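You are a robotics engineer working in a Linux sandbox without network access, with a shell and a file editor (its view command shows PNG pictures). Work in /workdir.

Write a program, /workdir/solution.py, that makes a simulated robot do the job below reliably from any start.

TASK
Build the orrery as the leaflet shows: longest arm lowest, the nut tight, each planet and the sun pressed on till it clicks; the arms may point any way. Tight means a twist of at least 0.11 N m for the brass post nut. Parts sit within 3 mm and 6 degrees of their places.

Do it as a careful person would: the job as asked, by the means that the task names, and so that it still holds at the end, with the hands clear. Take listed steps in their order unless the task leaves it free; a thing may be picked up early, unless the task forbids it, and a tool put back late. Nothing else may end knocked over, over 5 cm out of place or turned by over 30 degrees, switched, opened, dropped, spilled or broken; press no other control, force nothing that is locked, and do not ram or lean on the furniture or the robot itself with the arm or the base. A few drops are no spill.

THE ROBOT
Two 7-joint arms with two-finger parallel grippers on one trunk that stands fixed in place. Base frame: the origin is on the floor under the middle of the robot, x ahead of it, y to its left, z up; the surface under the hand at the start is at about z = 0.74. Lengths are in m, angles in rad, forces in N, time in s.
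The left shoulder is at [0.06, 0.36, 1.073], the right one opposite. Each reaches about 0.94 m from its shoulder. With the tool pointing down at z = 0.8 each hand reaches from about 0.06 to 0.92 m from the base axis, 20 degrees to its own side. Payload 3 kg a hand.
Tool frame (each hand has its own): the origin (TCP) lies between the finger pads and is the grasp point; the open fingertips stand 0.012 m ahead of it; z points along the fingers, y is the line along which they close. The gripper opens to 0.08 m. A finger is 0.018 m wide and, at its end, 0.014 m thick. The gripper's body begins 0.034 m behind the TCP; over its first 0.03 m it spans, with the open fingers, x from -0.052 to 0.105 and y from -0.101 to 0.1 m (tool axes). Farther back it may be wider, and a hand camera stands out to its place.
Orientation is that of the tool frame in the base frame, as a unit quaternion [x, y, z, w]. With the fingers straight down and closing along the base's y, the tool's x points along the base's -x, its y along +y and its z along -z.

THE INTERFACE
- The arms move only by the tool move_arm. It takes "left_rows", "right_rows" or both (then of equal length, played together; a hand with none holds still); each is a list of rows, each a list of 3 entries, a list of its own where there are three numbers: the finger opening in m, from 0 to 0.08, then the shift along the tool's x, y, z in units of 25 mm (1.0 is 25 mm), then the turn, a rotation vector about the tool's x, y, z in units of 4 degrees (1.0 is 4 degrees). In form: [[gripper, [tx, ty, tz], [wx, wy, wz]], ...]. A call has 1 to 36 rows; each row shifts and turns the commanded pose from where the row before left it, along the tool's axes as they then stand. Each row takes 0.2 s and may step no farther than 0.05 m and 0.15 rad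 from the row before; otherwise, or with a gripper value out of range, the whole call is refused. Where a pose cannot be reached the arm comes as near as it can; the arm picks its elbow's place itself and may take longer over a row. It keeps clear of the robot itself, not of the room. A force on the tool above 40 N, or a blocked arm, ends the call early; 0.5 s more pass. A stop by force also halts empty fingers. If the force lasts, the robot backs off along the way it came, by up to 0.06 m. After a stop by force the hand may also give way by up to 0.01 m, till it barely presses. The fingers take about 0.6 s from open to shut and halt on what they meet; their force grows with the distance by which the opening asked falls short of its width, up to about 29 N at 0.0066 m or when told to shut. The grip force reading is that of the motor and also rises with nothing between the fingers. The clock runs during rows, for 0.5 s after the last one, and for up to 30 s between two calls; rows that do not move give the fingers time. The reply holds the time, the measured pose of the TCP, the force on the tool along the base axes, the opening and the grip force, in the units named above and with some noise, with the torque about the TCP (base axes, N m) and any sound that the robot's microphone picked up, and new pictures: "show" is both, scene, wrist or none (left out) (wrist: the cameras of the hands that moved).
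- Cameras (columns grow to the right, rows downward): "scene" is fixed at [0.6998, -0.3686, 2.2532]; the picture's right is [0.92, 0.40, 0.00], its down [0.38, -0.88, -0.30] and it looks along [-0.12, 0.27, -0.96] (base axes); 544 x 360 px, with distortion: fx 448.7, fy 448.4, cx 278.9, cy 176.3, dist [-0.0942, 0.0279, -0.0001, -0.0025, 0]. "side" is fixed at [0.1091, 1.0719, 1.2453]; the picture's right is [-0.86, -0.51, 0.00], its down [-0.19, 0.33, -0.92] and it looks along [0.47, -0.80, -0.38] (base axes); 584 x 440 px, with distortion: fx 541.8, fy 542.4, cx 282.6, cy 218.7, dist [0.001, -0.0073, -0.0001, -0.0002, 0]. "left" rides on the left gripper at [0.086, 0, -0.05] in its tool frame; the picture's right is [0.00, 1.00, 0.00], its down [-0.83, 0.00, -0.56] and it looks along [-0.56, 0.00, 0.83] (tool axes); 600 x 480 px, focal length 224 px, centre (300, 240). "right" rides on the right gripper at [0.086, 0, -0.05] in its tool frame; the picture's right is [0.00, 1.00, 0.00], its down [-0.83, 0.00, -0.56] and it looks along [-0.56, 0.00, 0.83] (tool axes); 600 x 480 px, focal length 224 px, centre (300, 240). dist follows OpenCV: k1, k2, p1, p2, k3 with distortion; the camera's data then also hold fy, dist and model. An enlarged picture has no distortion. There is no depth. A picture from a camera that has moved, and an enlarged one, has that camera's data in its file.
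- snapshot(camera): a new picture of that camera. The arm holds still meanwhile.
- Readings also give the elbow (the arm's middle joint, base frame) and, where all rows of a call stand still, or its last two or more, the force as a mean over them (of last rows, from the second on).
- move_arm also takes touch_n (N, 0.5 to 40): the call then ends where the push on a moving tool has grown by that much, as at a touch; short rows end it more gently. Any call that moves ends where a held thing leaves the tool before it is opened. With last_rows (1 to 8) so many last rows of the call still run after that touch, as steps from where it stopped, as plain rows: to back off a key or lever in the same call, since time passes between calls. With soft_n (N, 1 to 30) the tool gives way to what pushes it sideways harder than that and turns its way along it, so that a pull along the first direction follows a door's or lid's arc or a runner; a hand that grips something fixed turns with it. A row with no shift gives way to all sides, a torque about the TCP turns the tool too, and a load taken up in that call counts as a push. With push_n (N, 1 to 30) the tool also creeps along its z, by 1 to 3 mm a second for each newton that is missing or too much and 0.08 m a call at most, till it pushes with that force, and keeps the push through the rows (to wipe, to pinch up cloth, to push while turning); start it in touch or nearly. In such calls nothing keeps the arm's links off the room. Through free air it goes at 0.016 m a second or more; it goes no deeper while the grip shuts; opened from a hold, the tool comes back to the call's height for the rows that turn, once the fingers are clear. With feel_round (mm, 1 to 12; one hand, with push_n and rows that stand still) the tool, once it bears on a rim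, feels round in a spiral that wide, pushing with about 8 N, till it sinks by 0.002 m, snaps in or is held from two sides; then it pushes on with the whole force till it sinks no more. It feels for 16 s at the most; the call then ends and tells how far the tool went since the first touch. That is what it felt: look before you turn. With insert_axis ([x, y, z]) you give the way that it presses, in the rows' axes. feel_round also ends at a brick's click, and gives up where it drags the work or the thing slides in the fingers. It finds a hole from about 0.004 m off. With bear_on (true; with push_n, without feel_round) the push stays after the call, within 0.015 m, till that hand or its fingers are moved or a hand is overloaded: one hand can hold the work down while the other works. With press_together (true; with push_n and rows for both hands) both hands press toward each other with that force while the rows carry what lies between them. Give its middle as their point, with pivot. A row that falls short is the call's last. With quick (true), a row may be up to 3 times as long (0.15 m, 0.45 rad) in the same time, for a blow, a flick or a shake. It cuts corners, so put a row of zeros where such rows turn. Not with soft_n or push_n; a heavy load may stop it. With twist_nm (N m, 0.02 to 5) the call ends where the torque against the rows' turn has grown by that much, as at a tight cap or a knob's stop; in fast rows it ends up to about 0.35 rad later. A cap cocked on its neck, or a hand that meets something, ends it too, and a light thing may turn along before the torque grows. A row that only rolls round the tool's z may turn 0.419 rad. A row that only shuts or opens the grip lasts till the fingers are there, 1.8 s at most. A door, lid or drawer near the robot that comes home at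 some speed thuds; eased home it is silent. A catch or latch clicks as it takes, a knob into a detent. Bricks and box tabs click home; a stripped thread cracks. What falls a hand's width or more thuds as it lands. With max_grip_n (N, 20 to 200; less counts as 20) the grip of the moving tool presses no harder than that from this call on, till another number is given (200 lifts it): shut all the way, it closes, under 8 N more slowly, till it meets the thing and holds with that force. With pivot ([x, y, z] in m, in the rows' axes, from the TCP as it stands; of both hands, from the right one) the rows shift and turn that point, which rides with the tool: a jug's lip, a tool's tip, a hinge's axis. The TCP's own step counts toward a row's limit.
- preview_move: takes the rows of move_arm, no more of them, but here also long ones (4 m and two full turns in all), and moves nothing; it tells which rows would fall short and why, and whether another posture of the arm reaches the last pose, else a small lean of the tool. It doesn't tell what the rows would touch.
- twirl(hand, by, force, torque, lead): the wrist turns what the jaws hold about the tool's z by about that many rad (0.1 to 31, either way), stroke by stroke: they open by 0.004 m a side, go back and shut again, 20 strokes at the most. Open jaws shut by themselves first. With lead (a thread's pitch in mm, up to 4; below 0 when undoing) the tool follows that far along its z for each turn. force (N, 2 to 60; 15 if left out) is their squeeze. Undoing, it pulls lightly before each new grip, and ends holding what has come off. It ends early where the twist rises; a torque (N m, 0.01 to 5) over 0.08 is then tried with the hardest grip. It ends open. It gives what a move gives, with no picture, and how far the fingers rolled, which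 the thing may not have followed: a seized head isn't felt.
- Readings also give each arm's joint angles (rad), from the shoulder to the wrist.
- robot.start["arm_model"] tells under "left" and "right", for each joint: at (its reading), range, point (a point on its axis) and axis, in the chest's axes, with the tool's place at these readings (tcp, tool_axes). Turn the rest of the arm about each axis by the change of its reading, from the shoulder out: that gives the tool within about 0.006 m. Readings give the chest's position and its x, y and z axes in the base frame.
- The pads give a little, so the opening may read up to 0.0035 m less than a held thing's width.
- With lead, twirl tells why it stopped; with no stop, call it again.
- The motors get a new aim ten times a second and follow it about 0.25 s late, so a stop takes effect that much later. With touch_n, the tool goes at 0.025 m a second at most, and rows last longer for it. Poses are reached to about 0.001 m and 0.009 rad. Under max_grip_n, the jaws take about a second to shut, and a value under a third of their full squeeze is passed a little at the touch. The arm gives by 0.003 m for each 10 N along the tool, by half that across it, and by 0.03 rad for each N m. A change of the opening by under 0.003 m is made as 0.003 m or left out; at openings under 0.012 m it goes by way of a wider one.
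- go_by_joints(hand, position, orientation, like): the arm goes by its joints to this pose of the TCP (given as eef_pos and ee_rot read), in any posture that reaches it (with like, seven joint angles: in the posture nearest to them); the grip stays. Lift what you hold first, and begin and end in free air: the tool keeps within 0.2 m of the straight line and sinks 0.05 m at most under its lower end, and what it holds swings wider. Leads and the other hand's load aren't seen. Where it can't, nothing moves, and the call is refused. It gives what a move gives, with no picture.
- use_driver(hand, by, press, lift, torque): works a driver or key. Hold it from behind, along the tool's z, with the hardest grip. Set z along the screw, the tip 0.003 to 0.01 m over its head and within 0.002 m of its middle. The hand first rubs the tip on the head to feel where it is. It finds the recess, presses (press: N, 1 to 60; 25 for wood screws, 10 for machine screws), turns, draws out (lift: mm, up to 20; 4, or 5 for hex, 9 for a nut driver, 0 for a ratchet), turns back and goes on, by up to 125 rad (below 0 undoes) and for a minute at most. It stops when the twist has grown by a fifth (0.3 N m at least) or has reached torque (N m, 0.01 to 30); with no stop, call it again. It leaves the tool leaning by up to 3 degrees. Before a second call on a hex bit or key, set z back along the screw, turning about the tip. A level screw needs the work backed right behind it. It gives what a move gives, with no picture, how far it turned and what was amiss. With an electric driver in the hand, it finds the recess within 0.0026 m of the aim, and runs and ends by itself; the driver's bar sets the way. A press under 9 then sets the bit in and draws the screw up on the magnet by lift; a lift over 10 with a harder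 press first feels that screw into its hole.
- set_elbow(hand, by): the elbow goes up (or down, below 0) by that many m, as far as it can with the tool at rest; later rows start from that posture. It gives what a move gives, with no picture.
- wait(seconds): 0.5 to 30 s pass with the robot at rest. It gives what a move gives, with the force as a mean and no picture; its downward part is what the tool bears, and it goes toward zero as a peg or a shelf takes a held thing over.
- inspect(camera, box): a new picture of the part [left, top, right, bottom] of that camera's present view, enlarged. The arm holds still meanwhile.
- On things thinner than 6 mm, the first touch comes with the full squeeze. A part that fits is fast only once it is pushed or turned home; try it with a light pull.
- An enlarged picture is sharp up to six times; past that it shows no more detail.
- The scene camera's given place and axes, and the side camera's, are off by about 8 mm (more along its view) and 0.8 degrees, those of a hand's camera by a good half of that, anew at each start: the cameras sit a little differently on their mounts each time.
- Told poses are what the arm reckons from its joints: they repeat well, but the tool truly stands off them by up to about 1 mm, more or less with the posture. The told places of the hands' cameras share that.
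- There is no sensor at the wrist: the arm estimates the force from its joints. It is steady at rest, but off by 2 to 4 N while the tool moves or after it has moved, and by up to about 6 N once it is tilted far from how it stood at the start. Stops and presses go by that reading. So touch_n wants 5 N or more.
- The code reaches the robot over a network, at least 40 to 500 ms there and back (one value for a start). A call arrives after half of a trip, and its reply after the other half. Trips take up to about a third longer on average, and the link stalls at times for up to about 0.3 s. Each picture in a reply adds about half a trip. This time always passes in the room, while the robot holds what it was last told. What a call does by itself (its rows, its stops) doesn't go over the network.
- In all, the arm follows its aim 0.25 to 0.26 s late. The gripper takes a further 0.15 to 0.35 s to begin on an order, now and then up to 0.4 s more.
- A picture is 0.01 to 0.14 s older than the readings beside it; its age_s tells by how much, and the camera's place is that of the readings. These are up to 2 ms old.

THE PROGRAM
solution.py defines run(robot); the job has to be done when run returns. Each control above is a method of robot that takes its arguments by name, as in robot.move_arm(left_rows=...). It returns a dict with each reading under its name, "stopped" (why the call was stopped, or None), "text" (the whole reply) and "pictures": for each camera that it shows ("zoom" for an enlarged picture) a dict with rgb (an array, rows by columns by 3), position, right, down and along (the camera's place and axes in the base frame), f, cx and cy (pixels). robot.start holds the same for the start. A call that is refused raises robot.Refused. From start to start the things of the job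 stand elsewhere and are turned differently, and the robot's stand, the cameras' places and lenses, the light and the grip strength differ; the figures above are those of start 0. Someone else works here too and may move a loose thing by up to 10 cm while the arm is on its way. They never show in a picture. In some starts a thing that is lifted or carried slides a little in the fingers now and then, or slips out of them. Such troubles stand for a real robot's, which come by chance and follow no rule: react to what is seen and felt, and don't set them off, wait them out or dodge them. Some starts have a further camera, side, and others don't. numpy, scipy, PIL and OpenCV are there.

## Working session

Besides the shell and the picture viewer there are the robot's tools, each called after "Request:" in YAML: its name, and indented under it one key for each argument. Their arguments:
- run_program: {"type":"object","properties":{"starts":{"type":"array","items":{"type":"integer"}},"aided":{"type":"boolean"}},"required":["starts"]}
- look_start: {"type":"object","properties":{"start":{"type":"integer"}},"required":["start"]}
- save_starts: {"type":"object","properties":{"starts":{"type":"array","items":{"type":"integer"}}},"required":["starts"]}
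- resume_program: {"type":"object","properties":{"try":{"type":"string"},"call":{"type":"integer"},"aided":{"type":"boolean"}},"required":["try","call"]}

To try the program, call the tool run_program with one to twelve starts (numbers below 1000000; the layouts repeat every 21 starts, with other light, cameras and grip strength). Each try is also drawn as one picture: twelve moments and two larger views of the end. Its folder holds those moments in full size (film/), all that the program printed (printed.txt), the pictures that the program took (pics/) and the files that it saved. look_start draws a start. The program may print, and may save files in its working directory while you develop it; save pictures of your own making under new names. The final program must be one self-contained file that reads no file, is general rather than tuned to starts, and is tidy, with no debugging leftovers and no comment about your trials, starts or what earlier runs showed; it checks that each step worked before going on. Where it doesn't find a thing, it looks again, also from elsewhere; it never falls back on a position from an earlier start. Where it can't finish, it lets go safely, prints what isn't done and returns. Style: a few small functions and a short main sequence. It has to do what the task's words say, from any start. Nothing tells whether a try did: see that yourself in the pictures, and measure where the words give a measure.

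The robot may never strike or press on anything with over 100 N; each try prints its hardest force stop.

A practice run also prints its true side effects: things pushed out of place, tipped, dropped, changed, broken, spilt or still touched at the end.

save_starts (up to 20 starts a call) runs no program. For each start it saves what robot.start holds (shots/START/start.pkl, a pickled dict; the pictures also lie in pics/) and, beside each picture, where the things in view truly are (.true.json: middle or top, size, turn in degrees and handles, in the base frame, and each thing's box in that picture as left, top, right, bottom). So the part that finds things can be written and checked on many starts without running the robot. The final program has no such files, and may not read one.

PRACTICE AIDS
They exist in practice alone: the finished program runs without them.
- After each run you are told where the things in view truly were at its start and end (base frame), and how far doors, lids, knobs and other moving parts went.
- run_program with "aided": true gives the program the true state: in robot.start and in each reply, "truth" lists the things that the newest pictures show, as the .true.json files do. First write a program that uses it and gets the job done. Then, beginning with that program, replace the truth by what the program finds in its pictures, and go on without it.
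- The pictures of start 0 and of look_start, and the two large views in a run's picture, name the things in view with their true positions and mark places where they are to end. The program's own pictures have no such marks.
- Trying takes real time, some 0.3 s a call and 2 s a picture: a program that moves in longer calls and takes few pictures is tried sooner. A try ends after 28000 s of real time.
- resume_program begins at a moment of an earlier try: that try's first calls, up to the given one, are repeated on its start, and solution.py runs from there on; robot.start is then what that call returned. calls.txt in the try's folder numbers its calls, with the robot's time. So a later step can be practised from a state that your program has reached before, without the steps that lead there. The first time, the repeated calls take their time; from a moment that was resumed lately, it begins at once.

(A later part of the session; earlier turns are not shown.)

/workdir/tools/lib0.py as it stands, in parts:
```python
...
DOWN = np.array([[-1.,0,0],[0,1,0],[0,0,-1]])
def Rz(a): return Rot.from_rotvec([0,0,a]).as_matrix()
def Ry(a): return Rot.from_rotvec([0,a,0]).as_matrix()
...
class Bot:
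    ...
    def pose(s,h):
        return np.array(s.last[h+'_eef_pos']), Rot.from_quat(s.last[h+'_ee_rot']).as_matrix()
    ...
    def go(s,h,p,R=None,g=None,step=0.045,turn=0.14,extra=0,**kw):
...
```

Request:
run_program:
  starts: [0]
  aided: true

```text
start 0: the program ran to its end; ended at 10 s after 14 calls; force stops 0; side effects: none; picture: runs/003_start0/film.png
truly, at the start (base frame, m): orrery stand middle [0.478, 0.077, 0.811], turned -23.0 degrees; blue neptune arm middle [0.48, 0.342, 0.808], turned 0.0 degrees; teal uranus arm middle [0.468, -0.102, 0.802], turned 0.0 degrees; yellow saturn arm middle [0.71, 0.603, 0.787], turned -2.0 degrees; brown jupiter arm middle [0.575, -0.152, 0.789], turned 180.0 degrees; red mars arm middle [0.357, 0.478, 0.787], turned -40.0 degrees; green earth arm middle [0.324, -0.009, 0.772], turned 99.0 degrees; white venus arm middle [0.522, 0.252, 0.767], turned -135.0 degrees; grey mercury arm middle [0.534, -0.315, 0.771], turned -87.0 degrees; cream planet ring middle [0.623, -0.272, 0.76], turned -90.0 degrees; blue neptune ball middle [0.706, -0.306, 0.748], turned -32.0 degrees; teal uranus ball middle [0.429, 0.276, 0.749], turned -105.0 degrees; yellow saturn ball middle [0.334, -0.271, 0.758], turned 147.0 degrees; brown jupiter ball middle [0.718, 0.487, 0.753], turned -49.0 degrees; red mars ball middle [0.536, -0.401, 0.746], turned -143.0 degrees; green earth ball middle [0.395, 0.402, 0.756], turned 90.0 degrees
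truly, at the end (base frame, m): orrery stand middle [0.478, 0.077, 0.811], turned -23.0 degrees; blue neptune arm middle [0.48, 0.342, 0.808], turned 0.0 degrees; teal uranus arm middle [0.468, -0.102, 0.802], turned 0.0 degrees; yellow saturn arm middle [0.71, 0.603, 0.787], turned -2.0 degrees; brown jupiter arm middle [0.575, -0.152, 0.789], turned 180.0 degrees; red mars arm middle [0.357, 0.478, 0.787], turned -40.0 degrees; green earth arm middle [0.324, -0.009, 0.772], turned 99.0 degrees; white venus arm middle [0.522, 0.252, 0.767], turned -135.0 degrees; grey mercury arm middle [0.534, -0.315, 0.771], turned -87.0 degrees; cream planet ring middle [0.623, -0.272, 0.76], turned -90.0 degrees; blue neptune ball middle [0.706, -0.306, 0.748], turned -32.0 degrees; teal uranus ball middle [0.429, 0.276, 0.749], turned -105.0 degrees; yellow saturn ball middle [0.334, -0.271, 0.758], turned 147.0 degrees; brown jupiter ball middle [0.718, 0.487, 0.753], turned -49.0 degrees; red mars ball middle [0.536, -0.401, 0.746], turned -143.0 degrees; green earth ball middle [0.395, 0.402, 0.756], turned 90.0 degrees
ll', 'centre': [0.395, 0.402, 0.756], 'size': [0.019, 0.019, 0.03], 'yaw': 90.0, 'tilt': 66, 'foot_top_z': [0.741, 0.771]}]
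[{'name': 'orrery stand', 'centre': [0.478, 0.077, 0.811], 'size': [0.15, 0.15, 0.141], 'yaw': -23.0, 'tilt': 0, 'foot_top_z': [0.74, 0.881]}, {'name': 'blue neptune arm', 'centre': [0.48, 0.342, 0.808], 'size': [0.241, 0.025, 0.118], 'yaw': 0.0, 'tilt': 0, 'foot_top_z': [0.749, 0.867]}, {'name': 'teal uranus arm', 'centre': [0.468, -0.102, 0.802], 'size': [0.217, 0.025, 0.107], 'yaw': 0.0, 'tilt': 0, 'foot_top_z': [0.749, 0.856]}, {'name': 'yellow saturn arm', 'centre': [0.71, 0.603, 0.787], 'size': [0.182, 0.025, 0.094], 'yaw': -2.0, 'tilt': 0, 'foot_top_z': [0.74, 0.834]}, {'name': 'brown jupiter arm', 'centre': [0.575, -0.152, 0.789], 'size': [0.142, 0.025, 0.08], 'yaw': 180.0, 'tilt': 0, 'foot_top_z': [0.749, 0.829]}, {'name': 'red mars arm', 'centre': [0.357, 0.478, 0.787], 'size': [0.116, 0.025, 0.077], 'yaw': -40.0, 'tilt': 0, 'foot_top_z': [0.749, 0.826]}, {'name': 'green earth arm', 'centre': [0.324, -0.009, 0.772], 'size': [0.096, 0.025, 0.064], 'yaw': 99.0, 'tilt': 0, 'foot_top_z': [0.74, 0.804]}, {'name': 'white venus arm', 'centre': [0.522, 0.252, 0.767], 'size': [0.076, 0.025, 0.053], 'yaw': -135.0, 'tilt': 0, 'foot_top_z': [0.74, 0.793]}, {'name': 'grey mercury arm', 'centre': [0.534, -0.315, 0.771], 'size': [0.058, 0.025, 0.044], 'yaw': -87.0, 'tilt': 0, 'foot_top_z': [0.749, 0.793]}, {'name': 'cream planet ring', 'centre': [0.623, -0.272, 0.76], 'size': [0.045, 0.045, 0.004], 'yaw': -90.0, 'tilt': 0, 'foot_top_z': [0.758, 0.762]}, {'name': 'blue neptune ball', 'centre': [0.706, -0.306, 0.748], 'size': [0.021, 0.021, 0.032], 'yaw': -32.0, 'tilt': 64, 'foot_top_z': [0.732, 0.765]}, {'name': 'teal uranus ball', 'centre': [0.429, 0.276, 0.749], 'size': [0.022, 0.022, 0.033], 'yaw': -105.0, 'tilt': 63, 'foot_top_z': [0.731, 0.766]}, {'name': 'yellow saturn ball',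 'centre': [0.334, -0.271, 0.758], 'size': [0.032, 0.032, 0.037], 'yaw': 147.0, 'tilt': 0, 'foot_top_z': [0.74, 0.777]}, {'name': 'brown jupiter ball', 'centre': [0.718, 0.487, 0.753], 'size': [0.032, 0.032, 0.043], 'yaw': -49.0, 'tilt': 56, 'foot_top_z': [0.728, 0.778]}, {'name': 'red mars ball', 'centre': [0.536, -0.401, 0.746], 'size': [0.015, 0.015, 0.026], 'yaw': -143.0, 'tilt': 71, 'foot_top_z': [0.734, 0.757]}, {'name': 'green earth ball', 'centre': [0.395, 0.402, 0.756], 'size': [0.019, 0.019, 0.03], 'yaw': 90.0, 'tilt': 66, 'foot_top_z': [0.741, 0.771]}]
```

```bash
cd /workdir; ls runs/003_start0 runs/003_start0/pics | head -60; cut -c1-300 runs/003_start0/printed.txt | head -70; cat runs/003_start0/calls.txt | cut -c1-200
```

```text
runs/003_start0:
calls.txt
film
film.png
pics
printed.txt
solution.py

runs/003_start0/pics:
000_left.json
000_left.png
000_right.json
000_right.png
000_scene.json
000_scene.png
000_side.json
000_side.png
002_left.json
002_left.png
003_zoom.json
003_zoom.png
004_zoom.json
004_zoom.png
005_zoom.json
005_zoom.png
006_zoom.json
006_zoom.png
007_zoom.json
007_zoom.png
008_left.json
008_left.png
010_zoom.json
010_zoom.png
011_zoom.json
011_zoom.png
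012_right.json
012_right.png
013_zoom.json
013_zoom.png
014_zoom.json
014_zoom.png
015_zoom.json
015_zoom.png
dict_keys(['stopped', 'text', 't', 'left_eef_pos', 'left_ee_rot', 'left_contact_force', 'left_ft_torque', 'left_gripper_width', 'left_finger_force', 'left_joint angles', 'left_elbow', 'right_eef_pos', 'right_ee_rot', 'right_contact_force', 'right_ft_torque', 'right_gripper_width', 'right_finger_forc
left go [0.6  0.05 1.05] err mm [ 0.5  0.9 -0.1] deg [0.   0.23 0.  ] F [-1.3, 0.4, -1.2] w 0.0801 t 1.2 None
t: 1.2
left_eef_pos: [0.6005, 0.0509, 1.0499]
left_ee_rot: [0.0, 1.0, 0.0, -0.002]
left_contact_force: [-1.3, 0.4, -1.2]
left_ft_torque: [-0.23, 0.11, -0.04]
left_gripper_width: 0.0801
left_finger_force: 0.1
left_joint angles: [0.436, 0.244, 0.091, 1.803, -0.023, 1.098, 0.534]
left_elbow: [0.1979, 0.2871, 1.3598]
right_eef_pos: [0.437, -0.4278, 1.0728]
right_ee_rot: [0.0, 1.0, 0.0, 0.0]
right_contact_force: [-0.4, -0.3, -0.2]
right_ft_torque: [0.02, -0.04, -0.01]
right_gripper_width: 0.0801
right_finger_force: 0.0
right_joint angles: [-0.168, -0.51, -0.009, 2.574, -0.005, 1.077, -0.173]
right_elbow: [-0.0209, -0.3471, 1.389]
left joints allow a turn about the tool's z of: [4.189, -1.571]
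chest position: [0.0001, -0.0, 1.073]
chest axes: [[1.0, 0.0, 0.0001], [0.0, 1.0, 0.0], [-0.0001, 0.0, 1.0]]
left go [0.55 0.05 1.1 ] err mm [-0.8 -1.  -0.4] deg [-0.15 -0.1   0.21] F [0.4, -0.1, -0.6] w 0.0801 t 2.6 None
t: 2.6
left_eef_pos: [0.5492, 0.049, 1.0996]
left_ee_rot: [-0.002, 0.985, -0.001, 0.175]
left_contact_force: [0.4, -0.1, -0.6]
left_ft_torque: [0.02, 0.12, 0.09]
left_gripper_width: 0.0801
left_finger_force: 0.0
left_joint angles: [0.492, -0.061, 0.112, 2.157, -0.276, 0.77, 0.78]
left_elbow: [0.1109, 0.322, 1.3931]
right_eef_pos: [0.437, -0.4276, 1.0729]
right_ee_rot: [0.0, 1.0, 0.0, 0.0]
right_contact_force: [-0.8, 0.2, -0.2]
right_ft_torque: [0.02, -0.02, 0.0]
right_gripper_width: 0.0801
right_finger_force: 0.1
right_joint angles: [-0.168, -0.51, -0.01, 2.573, -0.005, 1.079, -0.173]
right_elbow: [-0.0209, -0.3471, 1.389]
left joints allow a turn about the tool's z of: [4.363, -1.222]
chest position: [0.0002, 0.0001, 1.073]
chest axes: [[1.0, 0.0001, 0.0001], [-0.0001, 1.0, -0.0001], [-0.0001, 0.0001, 1.0]]
3.00 times; it has an f, cx and cy of its own
{'position': array([0.4502, 0.05  , 1.1177]), 'right': array([-0.0023,  1.    , -0.0036]), 'down': array([0.5814, 0.0044, 0.8136]), 'along': array([ 8.136e-01, -2.000e-04, -5.814e-01]), 'f': 670.6, 'cx': 300.0, 'cy': 330.0, 'age_s': 0.024, 'rgb': (480, 600, 3)}
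4.00 times; it has an f, cx and cy of its own
{'position': array([0.4503, 0.05  , 1.1177]), 'right': array([-0.0024,  1.    , -0.0036]), 'down': array([0.5818, 0.0044, 0.8134]), 'along': array([ 8.134e-01, -1.000e-04, -5.818e-01]), 'f': 894.1, 'cx': 600.0, 'cy': 560.0, 'age_s': 0.038, 'rgb': (480, 600, 3)}
4.00 times; it has an f, cx and cy of its own
{'position': array([0.4503, 0.05  , 1.1177]), 'right': array([-0.0023,  1.    , -0.0036]), 'down': array([0.5819, 0.0044, 0.8133]), 'along': array([ 8.133e-01, -2.000e-04, -5.820e-01]), 'f': 894.1, 'cx': 0.0, 'cy': 560.0, 'age_s': 0.042, 'rgb': (480, 600, 3)}
4.00 times; it has an f, cx and cy of its own
{'position': array([0.4503, 0.0499, 1.1177]), 'right': array([-0.0023,  1.    , -0.0036]), 'down': array([0.582 , 0.0043, 0.8133]), 'along': array([ 8.133e-01, -2.000e-04, -5.820e-01]), 'f': 894.1, 'cx': 600.0, 'cy': 160.0, 'age_s': 0.022, 'rgb': (480, 600, 3)}
4.00 times; it has an f, cx and cy of its own
{'position': array([0.4503, 0.05  , 1.1177]), 'right': array([-0.0023,  1.    , -0.0036]), 'down': array([0.582 , 0.0043, 0.8133]), 'along': array([ 8.133e-01, -2.000e-04, -5.820e-01]), 'f': 894.1, 'cx': 0.0, 'cy': 160.0, 'age_s': 0.016, 'rgb': (480, 600, 3)}
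left go [0.45 0.45 0.95] err mm [1.1 1.  1.1] deg [ 0.   -0.34 -0.23] F [0.0, -1.0, 1.2] w 0.0801 t 6.9 None
[{'name': 'orrery stand', 'centre': [0.478, 0.077, 0.811], 'size': [0.15, 0.15, 0.141], 'yaw': -23.0, 'tilt': 0, 'foot_top_z': [0.74, 0.881]}, {'name': 'blue neptune arm', 'centre': [0.48, 0.342, 0.808], 'size': [0.241, 0.025, 0.118], 'yaw': 0.0, 'tilt': 0, 'foot_top_z': [0.749, 0.867]}, {'name': 't
[{'name': 'orrery stand', 'centre': [0.478, 0.077, 0.811], 'size': [0.15, 0.15, 0.141], 'yaw': -23.0, 'tilt': 0, 'foot_top_z': [0.74, 0.881]}, {'name': 'blue neptune arm', 'centre': [0.48, 0.342, 0.808], 'size': [0.241, 0.025, 0.118], 'yaw': 0.0, 'tilt': 0, 'foot_top_z': [0.749, 0.867]}, {'name': 't
[{'name': 'orrery stand', 'centre': [0.478, 0.077, 0.811], 'size': [0.15, 0.15, 0.141], 'yaw': -23.0, 'tilt': 0, 'foot_top_z': [0.74, 0.881]}, {'name': 'blue neptune arm', 'centre': [0.48, 0.342, 0.808], 'size': [0.241, 0.025, 0.118], 'yaw': 0.0, 'tilt': 0, 'foot_top_z': [0.749, 0.867]}, {'name': 't
right go [ 0.48 -0.3   0.93] err mm [-0.2  0.5  0.4] deg [-0.11  0.23 -0.11] F [-2.8, -1.7, -1.5] w 0.0801 t 9.2 None
[{'name': 'orrery stand', 'centre': [0.478, 0.077, 0.811], 'size': [0.15, 0.15, 0.141], 'yaw': -23.0, 'tilt': 0, 'foot_top_z': [0.74, 0.881]}, {'name': 'blue neptune arm', 'centre': [0.48, 0.342, 0.808], 'size': [0.241, 0.025, 0.118], 'yaw': 0.0, 'tilt': 0, 'foot_top_z': [0.749, 0.867]}, {'name': 't
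[{'name': 'orrery stand', 'centre': [0.478, 0.077, 0.811], 'size': [0.15, 0.15, 0.141], 'yaw': -23.0, 'tilt': 0, 'foot_top_z': [0.74, 0.881]}, {'name': 'blue neptune arm', 'centre': [0.48, 0.342, 0.808], 'size': [0.241, 0.025, 0.118], 'yaw': 0.0, 'tilt': 0, 'foot_top_z': [0.749, 0.867]}, {'name': 't
[{'name': 'orrery stand', 'centre': [0.478, 0.077, 0.811], 'size': [0.15, 0.15, 0.141], 'yaw': -23.0, 'tilt': 0, 'foot_top_z': [0.74, 0.881]}, {'name': 'blue neptune arm', 'centre': [0.48, 0.342, 0.808], 'size': [0.241, 0.025, 0.118], 'yaw': 0.0, 'tilt': 0, 'foot_top_z': [0.749, 0.867]}, {'name': 't
[{'name': 'orrery stand', 'centre': [0.478, 0.077, 0.811], 'size': [0.15, 0.15, 0.141], 'yaw': -23.0, 'tilt': 0, 'foot_top_z': [0.74, 0.881]}, {'name': 'blue neptune arm', 'centre': [0.48, 0.342, 0.808], 'size': [0.241, 0.025, 0.118], 'yaw': 0.0, 'tilt': 0, 'foot_top_z': [0.749, 0.867]}, {'name': 't
1 1.2 s move_arm
2 2.6 s move_arm
3 3.0 s inspect
4 3.2 s inspect
5 3.5 s inspect
6 3.8 s inspect
7 4.1 s inspect
8 6.9 s move_arm
9 7.1 s inspect
10 7.4 s inspect
11 9.2 s move_arm
12 9.5 s inspect
13 9.8 s inspect
14 10.1 s inspect
```

```bash
cd /workdir; python3 - <<'EOF'
import cv2,numpy as np
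d='runs/003_start0/pics/'
L=lambda n: cv2.imread(d+n+'.png')
m=np.vstack([np.hstack([L('004_zoom'),L('005_zoom')])[:400],np.hstack([L('006_zoom'),L('007_zoom')])])
cv2.imwrite('view/a.png',np.hstack([cv2.rotate(L('002_left'),cv2.ROTATE_180),cv2.rotate(L('003_zoom'),cv2.ROTATE_180)]))
cv2.imwrite('view/b.png',cv2.rotate(m,cv2.ROTATE_180))
cv2.imwrite('view/c.png',np.vstack([np.hstack([L('008_left'),L('010_zoom'),L('011_zoom')]),np.hstack([L('012_right'),L('013_zoom'),L('015_zoom')])]))
EOF
```

```text
(no output)
```

View /workdir/view/b.png

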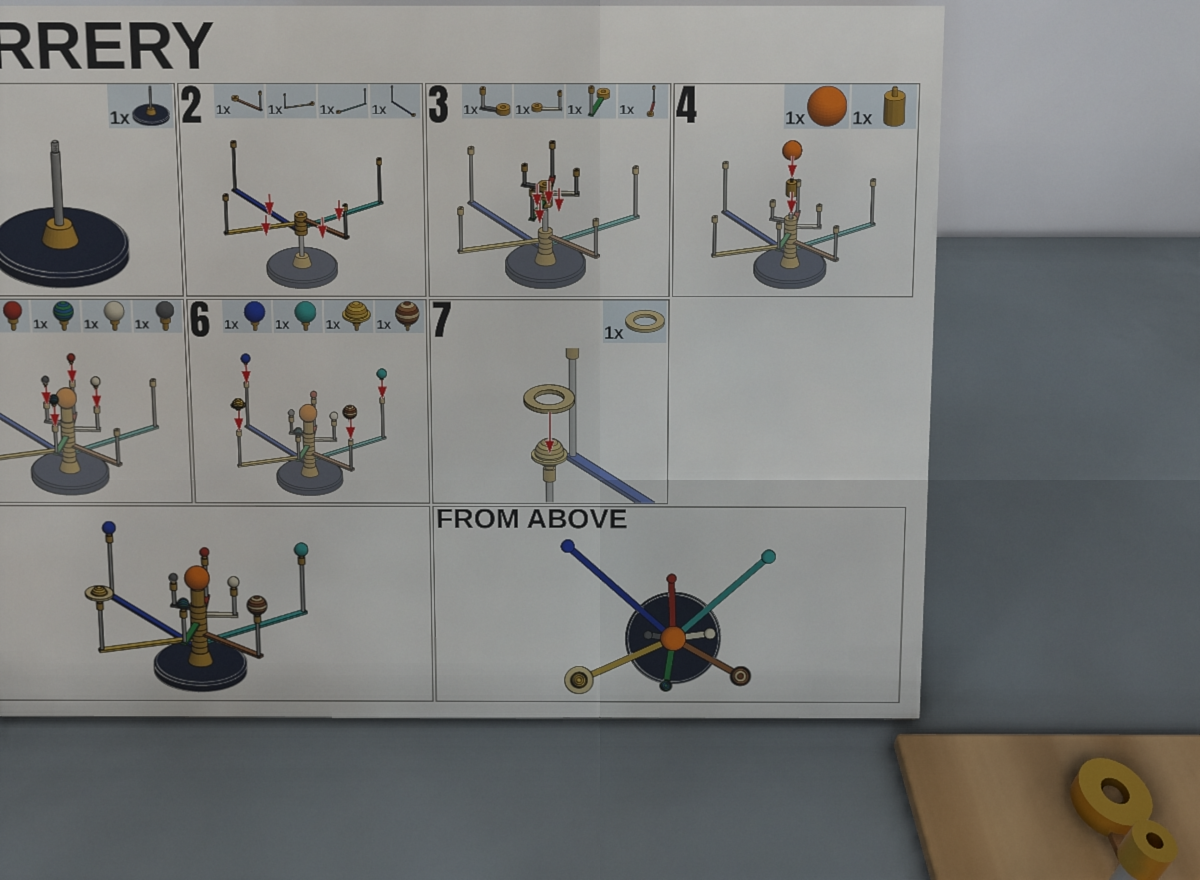

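View /workdir/view/c.png

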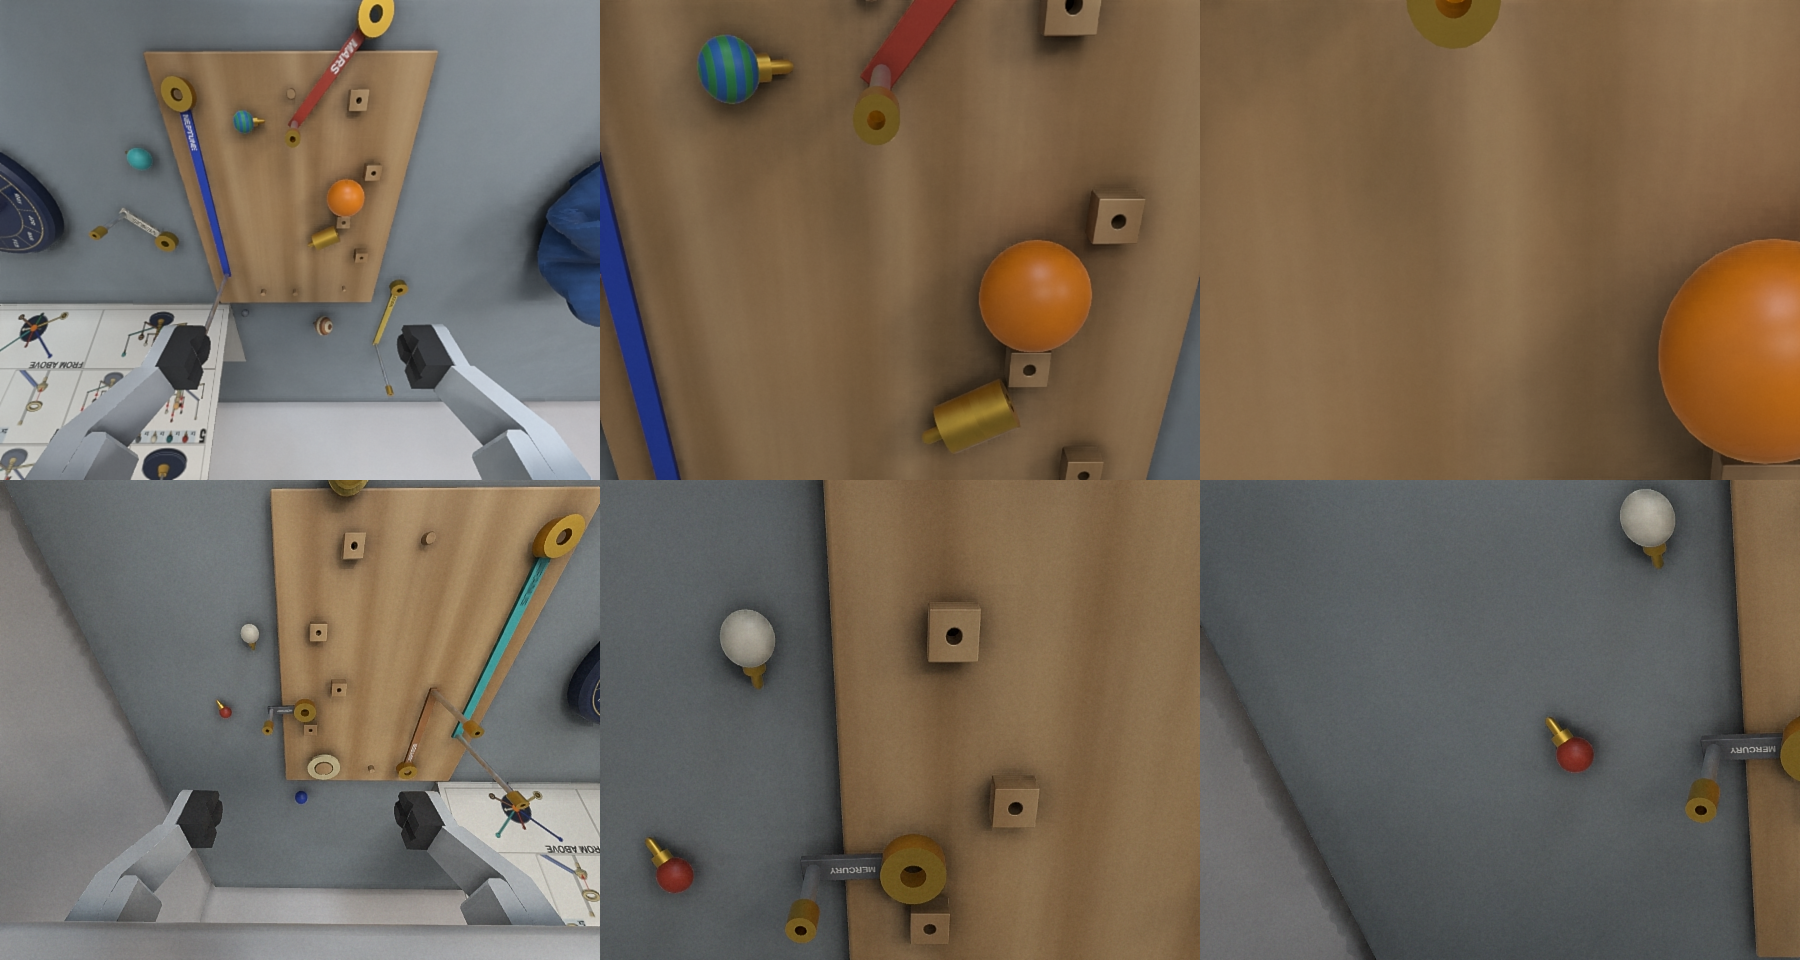

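```bash
cd /workdir
cat >> tools/lib0.py <<'EOF'
    def cam(s,h):
        p,R=s.pose(h)
        C=np.array([[0,-0.8269,-0.5623],[1,0,0],[0,-0.5623,0.8269]])
        return p+R@np.array([0.086,0,-0.05]), R@C
    def keep(s,r,h,name,tag):
        p=dict(r['pictures'][name]); p['tag']=tag; p['hand']=h
        src=r if h+'_eef_pos' in r else s.last
        p['has_pose']=h+'_eef_pos' in r
        p['tcp']=np.array(src[h+'_eef_pos']); p['quat']=np.array(src[h+'_ee_rot']); p['width']=src[h+'_gripper_width']; p['q']=src[h+'_joint angles']
        if not hasattr(s,'log'): s.log=[]
        s.log.append(p); return p
    def snap(s,h,tag=''):
        return s.keep(s.r.snapshot(camera=h),h,h,tag)
    def zoom(s,h,target,k=6,tag=''):
        c,C=s.cam(h); v=C.T@(np.array(target)-c); u=np.array([300,240])+223.5*v[:2]/v[2]
        half=np.array([300,240])/k; u=np.clip(u,half,np.array([600,480])-half)
        box=[int(round(x)) for x in (*(u-half),*(u+half))]
        return s.keep(s.r.inspect(camera=h,box=box),h,'zoom',tag)
    def dump(s):
        pickle.dump(s.log,open('log.pkl','wb'))
def tool(yaw,pitch=0.0):
    return Rz(np.radians(yaw))@Ry(-np.radians(pitch))@DOWN
def viewpose(target,dist,elev,yaw,pitch):
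    R=tool(yaw,pitch); d=Rz(np.radians(yaw))@np.array([np.cos(np.radians(elev)),0,-np.sin(np.radians(elev))])
    return np.array(target)-d*dist-R@np.array([0.086,0,-0.05]),R
EOF
cat tools/lib0.py > solution.py; cat >> solution.py <<'EOF'
def run(robot):
    b=Bot(robot)
    S=np.array([0.478,0.077,0.755])
    b.go('right',[0.40,-0.45,1.07],DOWN)
    p0=b.pose('left')[0]
    for i in range(8):
        r=robot.move_arm(left_rows=[[0.08,[0,0.0003/0.025,0],[0,0,0]]]); b.last=r
        print('small',np.round((b.pose('left')[0]-p0)*1000,1),r['left_ee_rot'],r['t'])
    for i in range(3):
        r=robot.move_arm(left_rows=[[0.08,[0,0,0],[0,0,0]]]); b.last=r
        print('zero',np.round((b.pose('left')[0]-p0)*1000,1),r['left_ee_rot'],r['t'])
    for k,(yaw,pitch,elev,dist) in enumerate([(0,0,60,0.28),(0,0,85,0.28),(-45,0,60,0.28),(-90,0,60,0.28),(45,0,60,0.28),(90,0,70,0.28),(-60,25,35,0.33),(0,-20,80,0.3)]):
        p,R=viewpose(S,dist,elev,yaw,pitch)
        b.go('left',p,R,extra=1)
        b.zoom('left',S+[0,0,0.03],k=2.5,tag='stand')
        if k in (0,3,6):
            b.zoom('left',[0.478,0.077,0.87],k=6,tag='posttop')
    b.go('left',[0.45,0.1,1.0],DOWN,extra=1)
    for g in (0.08,0.04,0.02,0.0):
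        b.go('left',[0.45,0.1,1.0],DOWN,g=g,extra=4)
        p,R=b.pose('left')
        b.zoom('left',p,k=2 if g>0.05 else 3,tag='fingers')
    b.go('left',[0.35,0.3,1.0],DOWN,g=0.08)
    for tag,T,yaw in (('nut',[0.548,0.478,0.758],0),('sun',[0.49,0.495,0.769],0),('sun',[0.49,0.495,0.769],-100),('jup',[0.718,0.487,0.753],30),('nep sock',[0.594,0.342,0.86],-40),('nep hub',[0.372,0.342,0.755],-40)):
        p,R=viewpose(T,0.25,35,yaw,15)
        b.go('left',[p[0],p[1],1.0],R); b.go('left',p,R,extra=1); print(tag)
        b.zoom('left',T,k=6,tag=tag); b.go('left',[p[0],p[1],1.0],R)
    b.go('left',[0.35,0.4,1.05],DOWN)
    for tag,T,yaw,el in (('sat',[0.334,-0.271,0.758],60,20),('ring',[0.623,-0.272,0.76],45,25),('merc',[0.534,-0.315,0.771],0,25),('mars',[0.536,-0.401,0.746],-40,30)):
        p,R=viewpose(T,0.22,el,yaw,20)
        b.go('right',[p[0],p[1],1.0],R); b.go('right',p,R,extra=1); print(tag)
        b.zoom('right',T,k=6 if tag!='merc' else 5,tag=tag); b.go('right',[p[0],p[1],1.0],R)
    b.dump()
    print('.'*3000)
EOF
```

```text
(no output)
```

Request:
run_program:
  starts: [0]

```text
start 0: the program ran to its end; ended at 98 s after 82 calls; force stops 0; side effects: none; picture: runs/004_start0/film.png
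truly, at the start (base frame, m): orrery stand middle [0.478, 0.077, 0.811], turned -23.0 degrees; blue neptune arm middle [0.48, 0.342, 0.808], turned 0.0 degrees; teal uranus arm middle [0.468, -0.102, 0.802], turned 0.0 degrees; yellow saturn arm middle [0.71, 0.603, 0.787], turned -2.0 degrees; brown jupiter arm middle [0.575, -0.152, 0.789], turned 180.0 degrees; red mars arm middle [0.357, 0.478, 0.787], turned -40.0 degrees; green earth arm middle [0.324, -0.009, 0.772], turned 99.0 degrees; white venus arm middle [0.522, 0.252, 0.767], turned -135.0 degrees; grey mercury arm middle [0.534, -0.315, 0.771], turned -87.0 degrees; cream planet ring middle [0.623, -0.272, 0.76], turned -90.0 degrees; blue neptune ball middle [0.706, -0.306, 0.748], turned -32.0 degrees; teal uranus ball middle [0.429, 0.276, 0.749], turned -105.0 degrees; yellow saturn ball middle [0.334, -0.271, 0.758], turned 147.0 degrees; brown jupiter ball middle [0.718, 0.487, 0.753], turned -49.0 degrees; red mars ball middle [0.536, -0.401, 0.746], turned -143.0 degrees; green earth ball middle [0.395, 0.402, 0.756], turned 90.0 degrees
truly, at the end (base frame, m): orrery stand middle [0.478, 0.077, 0.811], turned -23.0 degrees; blue neptune arm middle [0.48, 0.342, 0.808], turned 0.0 degrees; teal uranus arm middle [0.468, -0.102, 0.802], turned 0.0 degrees; yellow saturn arm middle [0.71, 0.603, 0.787], turned -2.0 degrees; brown jupiter arm middle [0.575, -0.152, 0.789], turned 180.0 degrees; red mars arm middle [0.357, 0.478, 0.787], turned -40.0 degrees; green earth arm middle [0.324, -0.009, 0.772], turned 99.0 degrees; white venus arm middle [0.522, 0.252, 0.767], turned -135.0 degrees; grey mercury arm middle [0.534, -0.315, 0.771], turned -87.0 degrees; cream planet ring middle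 [0.623, -0.272, 0.76], turned -90.0 degrees; blue neptune ball middle [0.706, -0.306, 0.748], turned -32.0 degrees; teal uranus ball middle [0.429, 0.276, 0.749], turned -105.0 degrees; yellow saturn ball middle [0.334, -0.271, 0.758], turned 147.0 degrees; brown jupiter ball middle [0.718, 0.487, 0.753], turned -49.0 degrees; red mars ball middle [0.536, -0.401, 0.746], turned -143.0 degrees; green earth ball middle [0.395, 0.402, 0.756], turned 90.0 degrees
...............................................................................................................................................................................................................................................................................................................................................................................................................................................................................................................................................................................................................................................................................................................................................................................................................................................................................................................................................................................................................................................................................................................................................................................................................................................................................................................................................................................................................................................................................................................................................................................................................................................................................................................................................................................................................................................................................................................................................................................................................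....................................................................................................................................................................................................................................................................................................................................................................................................................................................................................................................................................................................
```

```bash
cd /workdir; ls runs/004_start0; cut -c1-200 runs/004_start0/printed.txt | head -42; cat > tools/montage.py <<'EOF'
import cv2,numpy as np
def montage(ims,cols,path,scale=1.0,labels=None,rgb=True):
    out=[]
    H=max(i.shape[0] for i in ims); W=max(i.shape[1] for i in ims)
    for k,i in enumerate(ims):
        if i.ndim==2: i=np.dstack([i]*3)
        c=np.zeros((H,W,3),np.uint8); c[:i.shape[0],:i.shape[1]]=i[:,:,::-1] if rgb else i
        if scale!=1: c=cv2.resize(c,None,fx=scale,fy=scale,interpolation=cv2.INTER_AREA if scale<1 else cv2.INTER_CUBIC)
        if labels: cv2.putText(c,str(labels[k]),(4,14),0,0.5,(0,255,255),1)
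        out.append(c)
    while len(out)%cols: out.append(np.zeros_like(out[0]))
    cv2.imwrite(path,np.vstack([np.hstack(out[r:r+cols]) for r in range(0,len(out),cols)]))
EOF
python3 - <<'EOF'
import pickle,sys; sys.path.insert(0,'tools')
from montage import montage
L=pickle.load(open('runs/004_start0/log.pkl','rb'))
print([(i,p['tag'],p['has_pose']) for i,p in enumerate(L)])
montage([p['rgb'] for p in L[15:]]+[L[1]['rgb'],L[9]['rgb']],4,'view/a.png',0.8,labels=[p['tag'] for p in L[15:]]+['post','post'])
montage([p['rgb'] for p in L[:15] if p['tag']!='posttop'],4,'view/b.png',0.6)
EOF
```

```text
calls.txt
film
film.png
log.pkl
pics
printed.txt
solution.py
right go [ 0.4  -0.45  1.07] err mm [-0.2  0.5 -0.6] deg [0. 0. 0.] F [-0.4, 0.1, -2.6] w 0.0801 t 1.3 None
small [0. 0. 0.] [0.0, 1.0, 0.0, 0.0] 2.2
small [0. 0. 0.] [0.0, 1.0, 0.0, 0.0] 3.2
small [-0.2  0.8  0. ] [0.0, 1.0, 0.0, 0.0] 4.1
small [ 0.5  1.2 -0.1] [0.0, 1.0, 0.0, 0.0] 4.9
small [ 0.4  1.1 -0.1] [0.0, 1.0, 0.0, 0.0] 5.8
small [0.  2.1 0. ] [0.0, 1.0, 0.0, 0.0] 6.7
small [ 0.   2.  -0.1] [0.0, 1.0, 0.0, 0.0] 7.6
small [0. 2. 0.] [0.0, 1.0, 0.0, 0.0] 8.5
zero [ 0.   2.  -0.1] [0.0, 1.0, 0.0, 0.0] 9.4
zero [0. 2. 0.] [0.0, 1.0, 0.0, 0.0] 10.2
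zero [0. 2. 0.] [0.0, 1.0, 0.0, 0.0] 11.1
left go [0.424  0.077  0.9475] err mm [-0.5  0.5  0.2] deg [0. 0. 0.] F [-0.5, 0.1, 1.4] w 0.0801 t 12.4 None
left go [0.5396 0.077  0.9839] err mm [ 0.9 -0.1 -0.9] deg [0.   0.11 0.  ] F [-0.9, 1.7, -1.9] w 0.0801 t 14.5 None
left go [0.4398 0.1152 0.9475] err mm [-0.8 -0.4  0.9] deg [ 0.06 -0.15 -0.03] F [0.8, 1.9, -1.7] w 0.0801 t 16.8 None
left go [0.478  0.131  0.9475] err mm [ 0.3  0.8 -0.5] deg [0.08 0.08 0.16] F [0.0, 0.5, 0.5] w 0.0801 t 19.2 None
left go [0.4398 0.0388 0.9475] err mm [-0.2 -0.5 -0.7] deg [ 0.04 -0.11 -0.08] F [0.4, 3.7, 0.8] w 0.0801 t 24.1 None
left go [0.478  0.0672 0.9681] err mm [-0.1 -0.2 -0. ] deg [-0.08 -0.08 -0.16] F [0.5, 0.8, -1.3] w 0.0801 t 29.0 None
left go [0.3924 0.2253 0.9353] err mm [-0.9  0.3 -0.1] deg [-0.22  0.07  0.11] F [1.6, 0.9, -1.8] w 0.0801 t 34.0 None
left go [0.4896 0.077  0.974 ] err mm [ 0.2  0.  -0.4] deg [ 0.11  0.04 -0.02] F [-0.6, 3.8, 1.3] w 0.0801 t 37.4 None
left go [0.45 0.1  1.  ] err mm [-0.2 -0.4 -0.4] deg [0.   0.   0.11] F [-0.9, 0.4, 0.8] w 0.0801 t 39.2 None
left go [0.45 0.1  1.  ] err mm [ 0.8 -0.1  0.8] deg [0.   0.   0.11] F [-1.5, -0.2, 0.5] w 0.0801 t 40.9 None
left go [0.45 0.1  1.  ] err mm [-0.2 -0.5 -0.1] deg [0.   0.   0.11] F [-2.0, 0.8, 1.1] w 0.04 t 42.8 None
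left go [0.45 0.1  1.  ] err mm [-0.4  0.2 -0.2] deg [-0.11  0.   -0.34] F [-1.3, 0.9, 0.4] w 0.02 t 44.8 None
left go [0.45 0.1  1.  ] err mm [-0.4  0.2 -0.2] deg [-0.11  0.    0.11] F [-0.4, 1.0, 0.9] w 0.0 t 46.7 None
left go [0.35 0.3  1.  ] err mm [0.3 0.  0.5] deg [-0.34 -0.11  0.  ] F [0.8, -1.1, -1.3] w 0.0798 t 48.7 None
left go [0.4392 0.478  1.    ] err mm [ 1.  -0.8  2.7] deg [ 0.47  0.07 -0.05] F [-0.9, -1.5, -0.2] w 0.0798 t 51.2 None
left go [0.4392 0.478  0.8754] err mm [ 0.1  0.5 -0.6] deg [ 0.03  0.07 -0.23] F [1.2, 0.2, -0.4] w 0.0798 t 52.6 None
nut
left go [0.4392 0.478  1.    ] err mm [-0.9  1.3 -0.3] deg [-0.04 -0.06  0.34] F [-0.6, -0.1, -2.1] w 0.0798 t 54.9 None
left go [0.3812 0.495  1.    ] err mm [ 1.3 -0.8 -0.2] deg [-0.1  -0.17 -0.13] F [0.2, 0.1, -0.8] w 0.0798 t 56.0 None
left go [0.3812 0.495  0.8864] err mm [-1.9  0.4 -0.1] deg [ 0.01  0.05 -0.11] F [-0.6, -0.4, -1.4] w 0.0798 t 57.5 None
sun
left go [0.3812 0.495  1.    ] err mm [ 1.1 -0.4  0.4] deg [ 0.01  0.05 -0.11] F [1.0, 0.0, -1.9] w 0.0798 t 59.1 None
left go [0.5089 0.6021 1.    ] err mm [-0.7  2.1 -0.1] deg [-0.06  0.4  -0.04] F [0.1, 0.6, 1.0] w 0.0798 t 62.4 None
left go [0.5089 0.6021 0.8864] err mm [ 0.6 -0.5 -0.1] deg [ 0.14 -0.15  0.28] F [2.4, 2.6, 2.1] w 0.0798 t 64.0 None
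sun
left go [0.5089 0.6021 1.    ] err mm [-0.3  0.1  0.4] deg [ 0.21 -0.23  0.29] F [-0.7, 1.5, -2.9] w 0.0798 t 65.6 None
left go [0.6238 0.4326 1.    ] err mm [-0.6  0.1  0.5] deg [0.12 0.05 0.05] F [-0.5, -1.3, 0.2] w 0.0798 t 69.7 None
left go [0.6238 0.4326 0.8704] err mm [-0.6 -1.3 -0.5] deg [-0.33  0.04 -0.11] F [-0.7, 0.2, -0.5] w 0.0798 t 71.2 None
jup
left go [0.6238 0.4326 1.    ] err mm [ 0.   0.2 -0.3] deg [ 0.01  0.14 -0.18] F [0.9, 1.0, -1.7] w 0.0798 t 72.9 None
[(0, 'stand', False), (1, 'posttop', False), (2, 'stand', False), (3, 'stand', False), (4, 'stand', False), (5, 'posttop', False), (6, 'stand', False), (7, 'stand', False), (8, 'stand', False), (9, 'posttop', False), (10, 'stand', False), (11, 'fingers', False), (12, 'fingers', False), (13, 'fingers', False), (14, 'fingers', False), (15, 'nut', False), (16, 'sun', False), (17, 'sun', False), (18, 'jup', False), (19, 'nep sock', False), (20, 'nep hub', False), (21, 'sat', False), (22, 'ring', False), (23, 'merc', False), (24, 'mars', False)]
```

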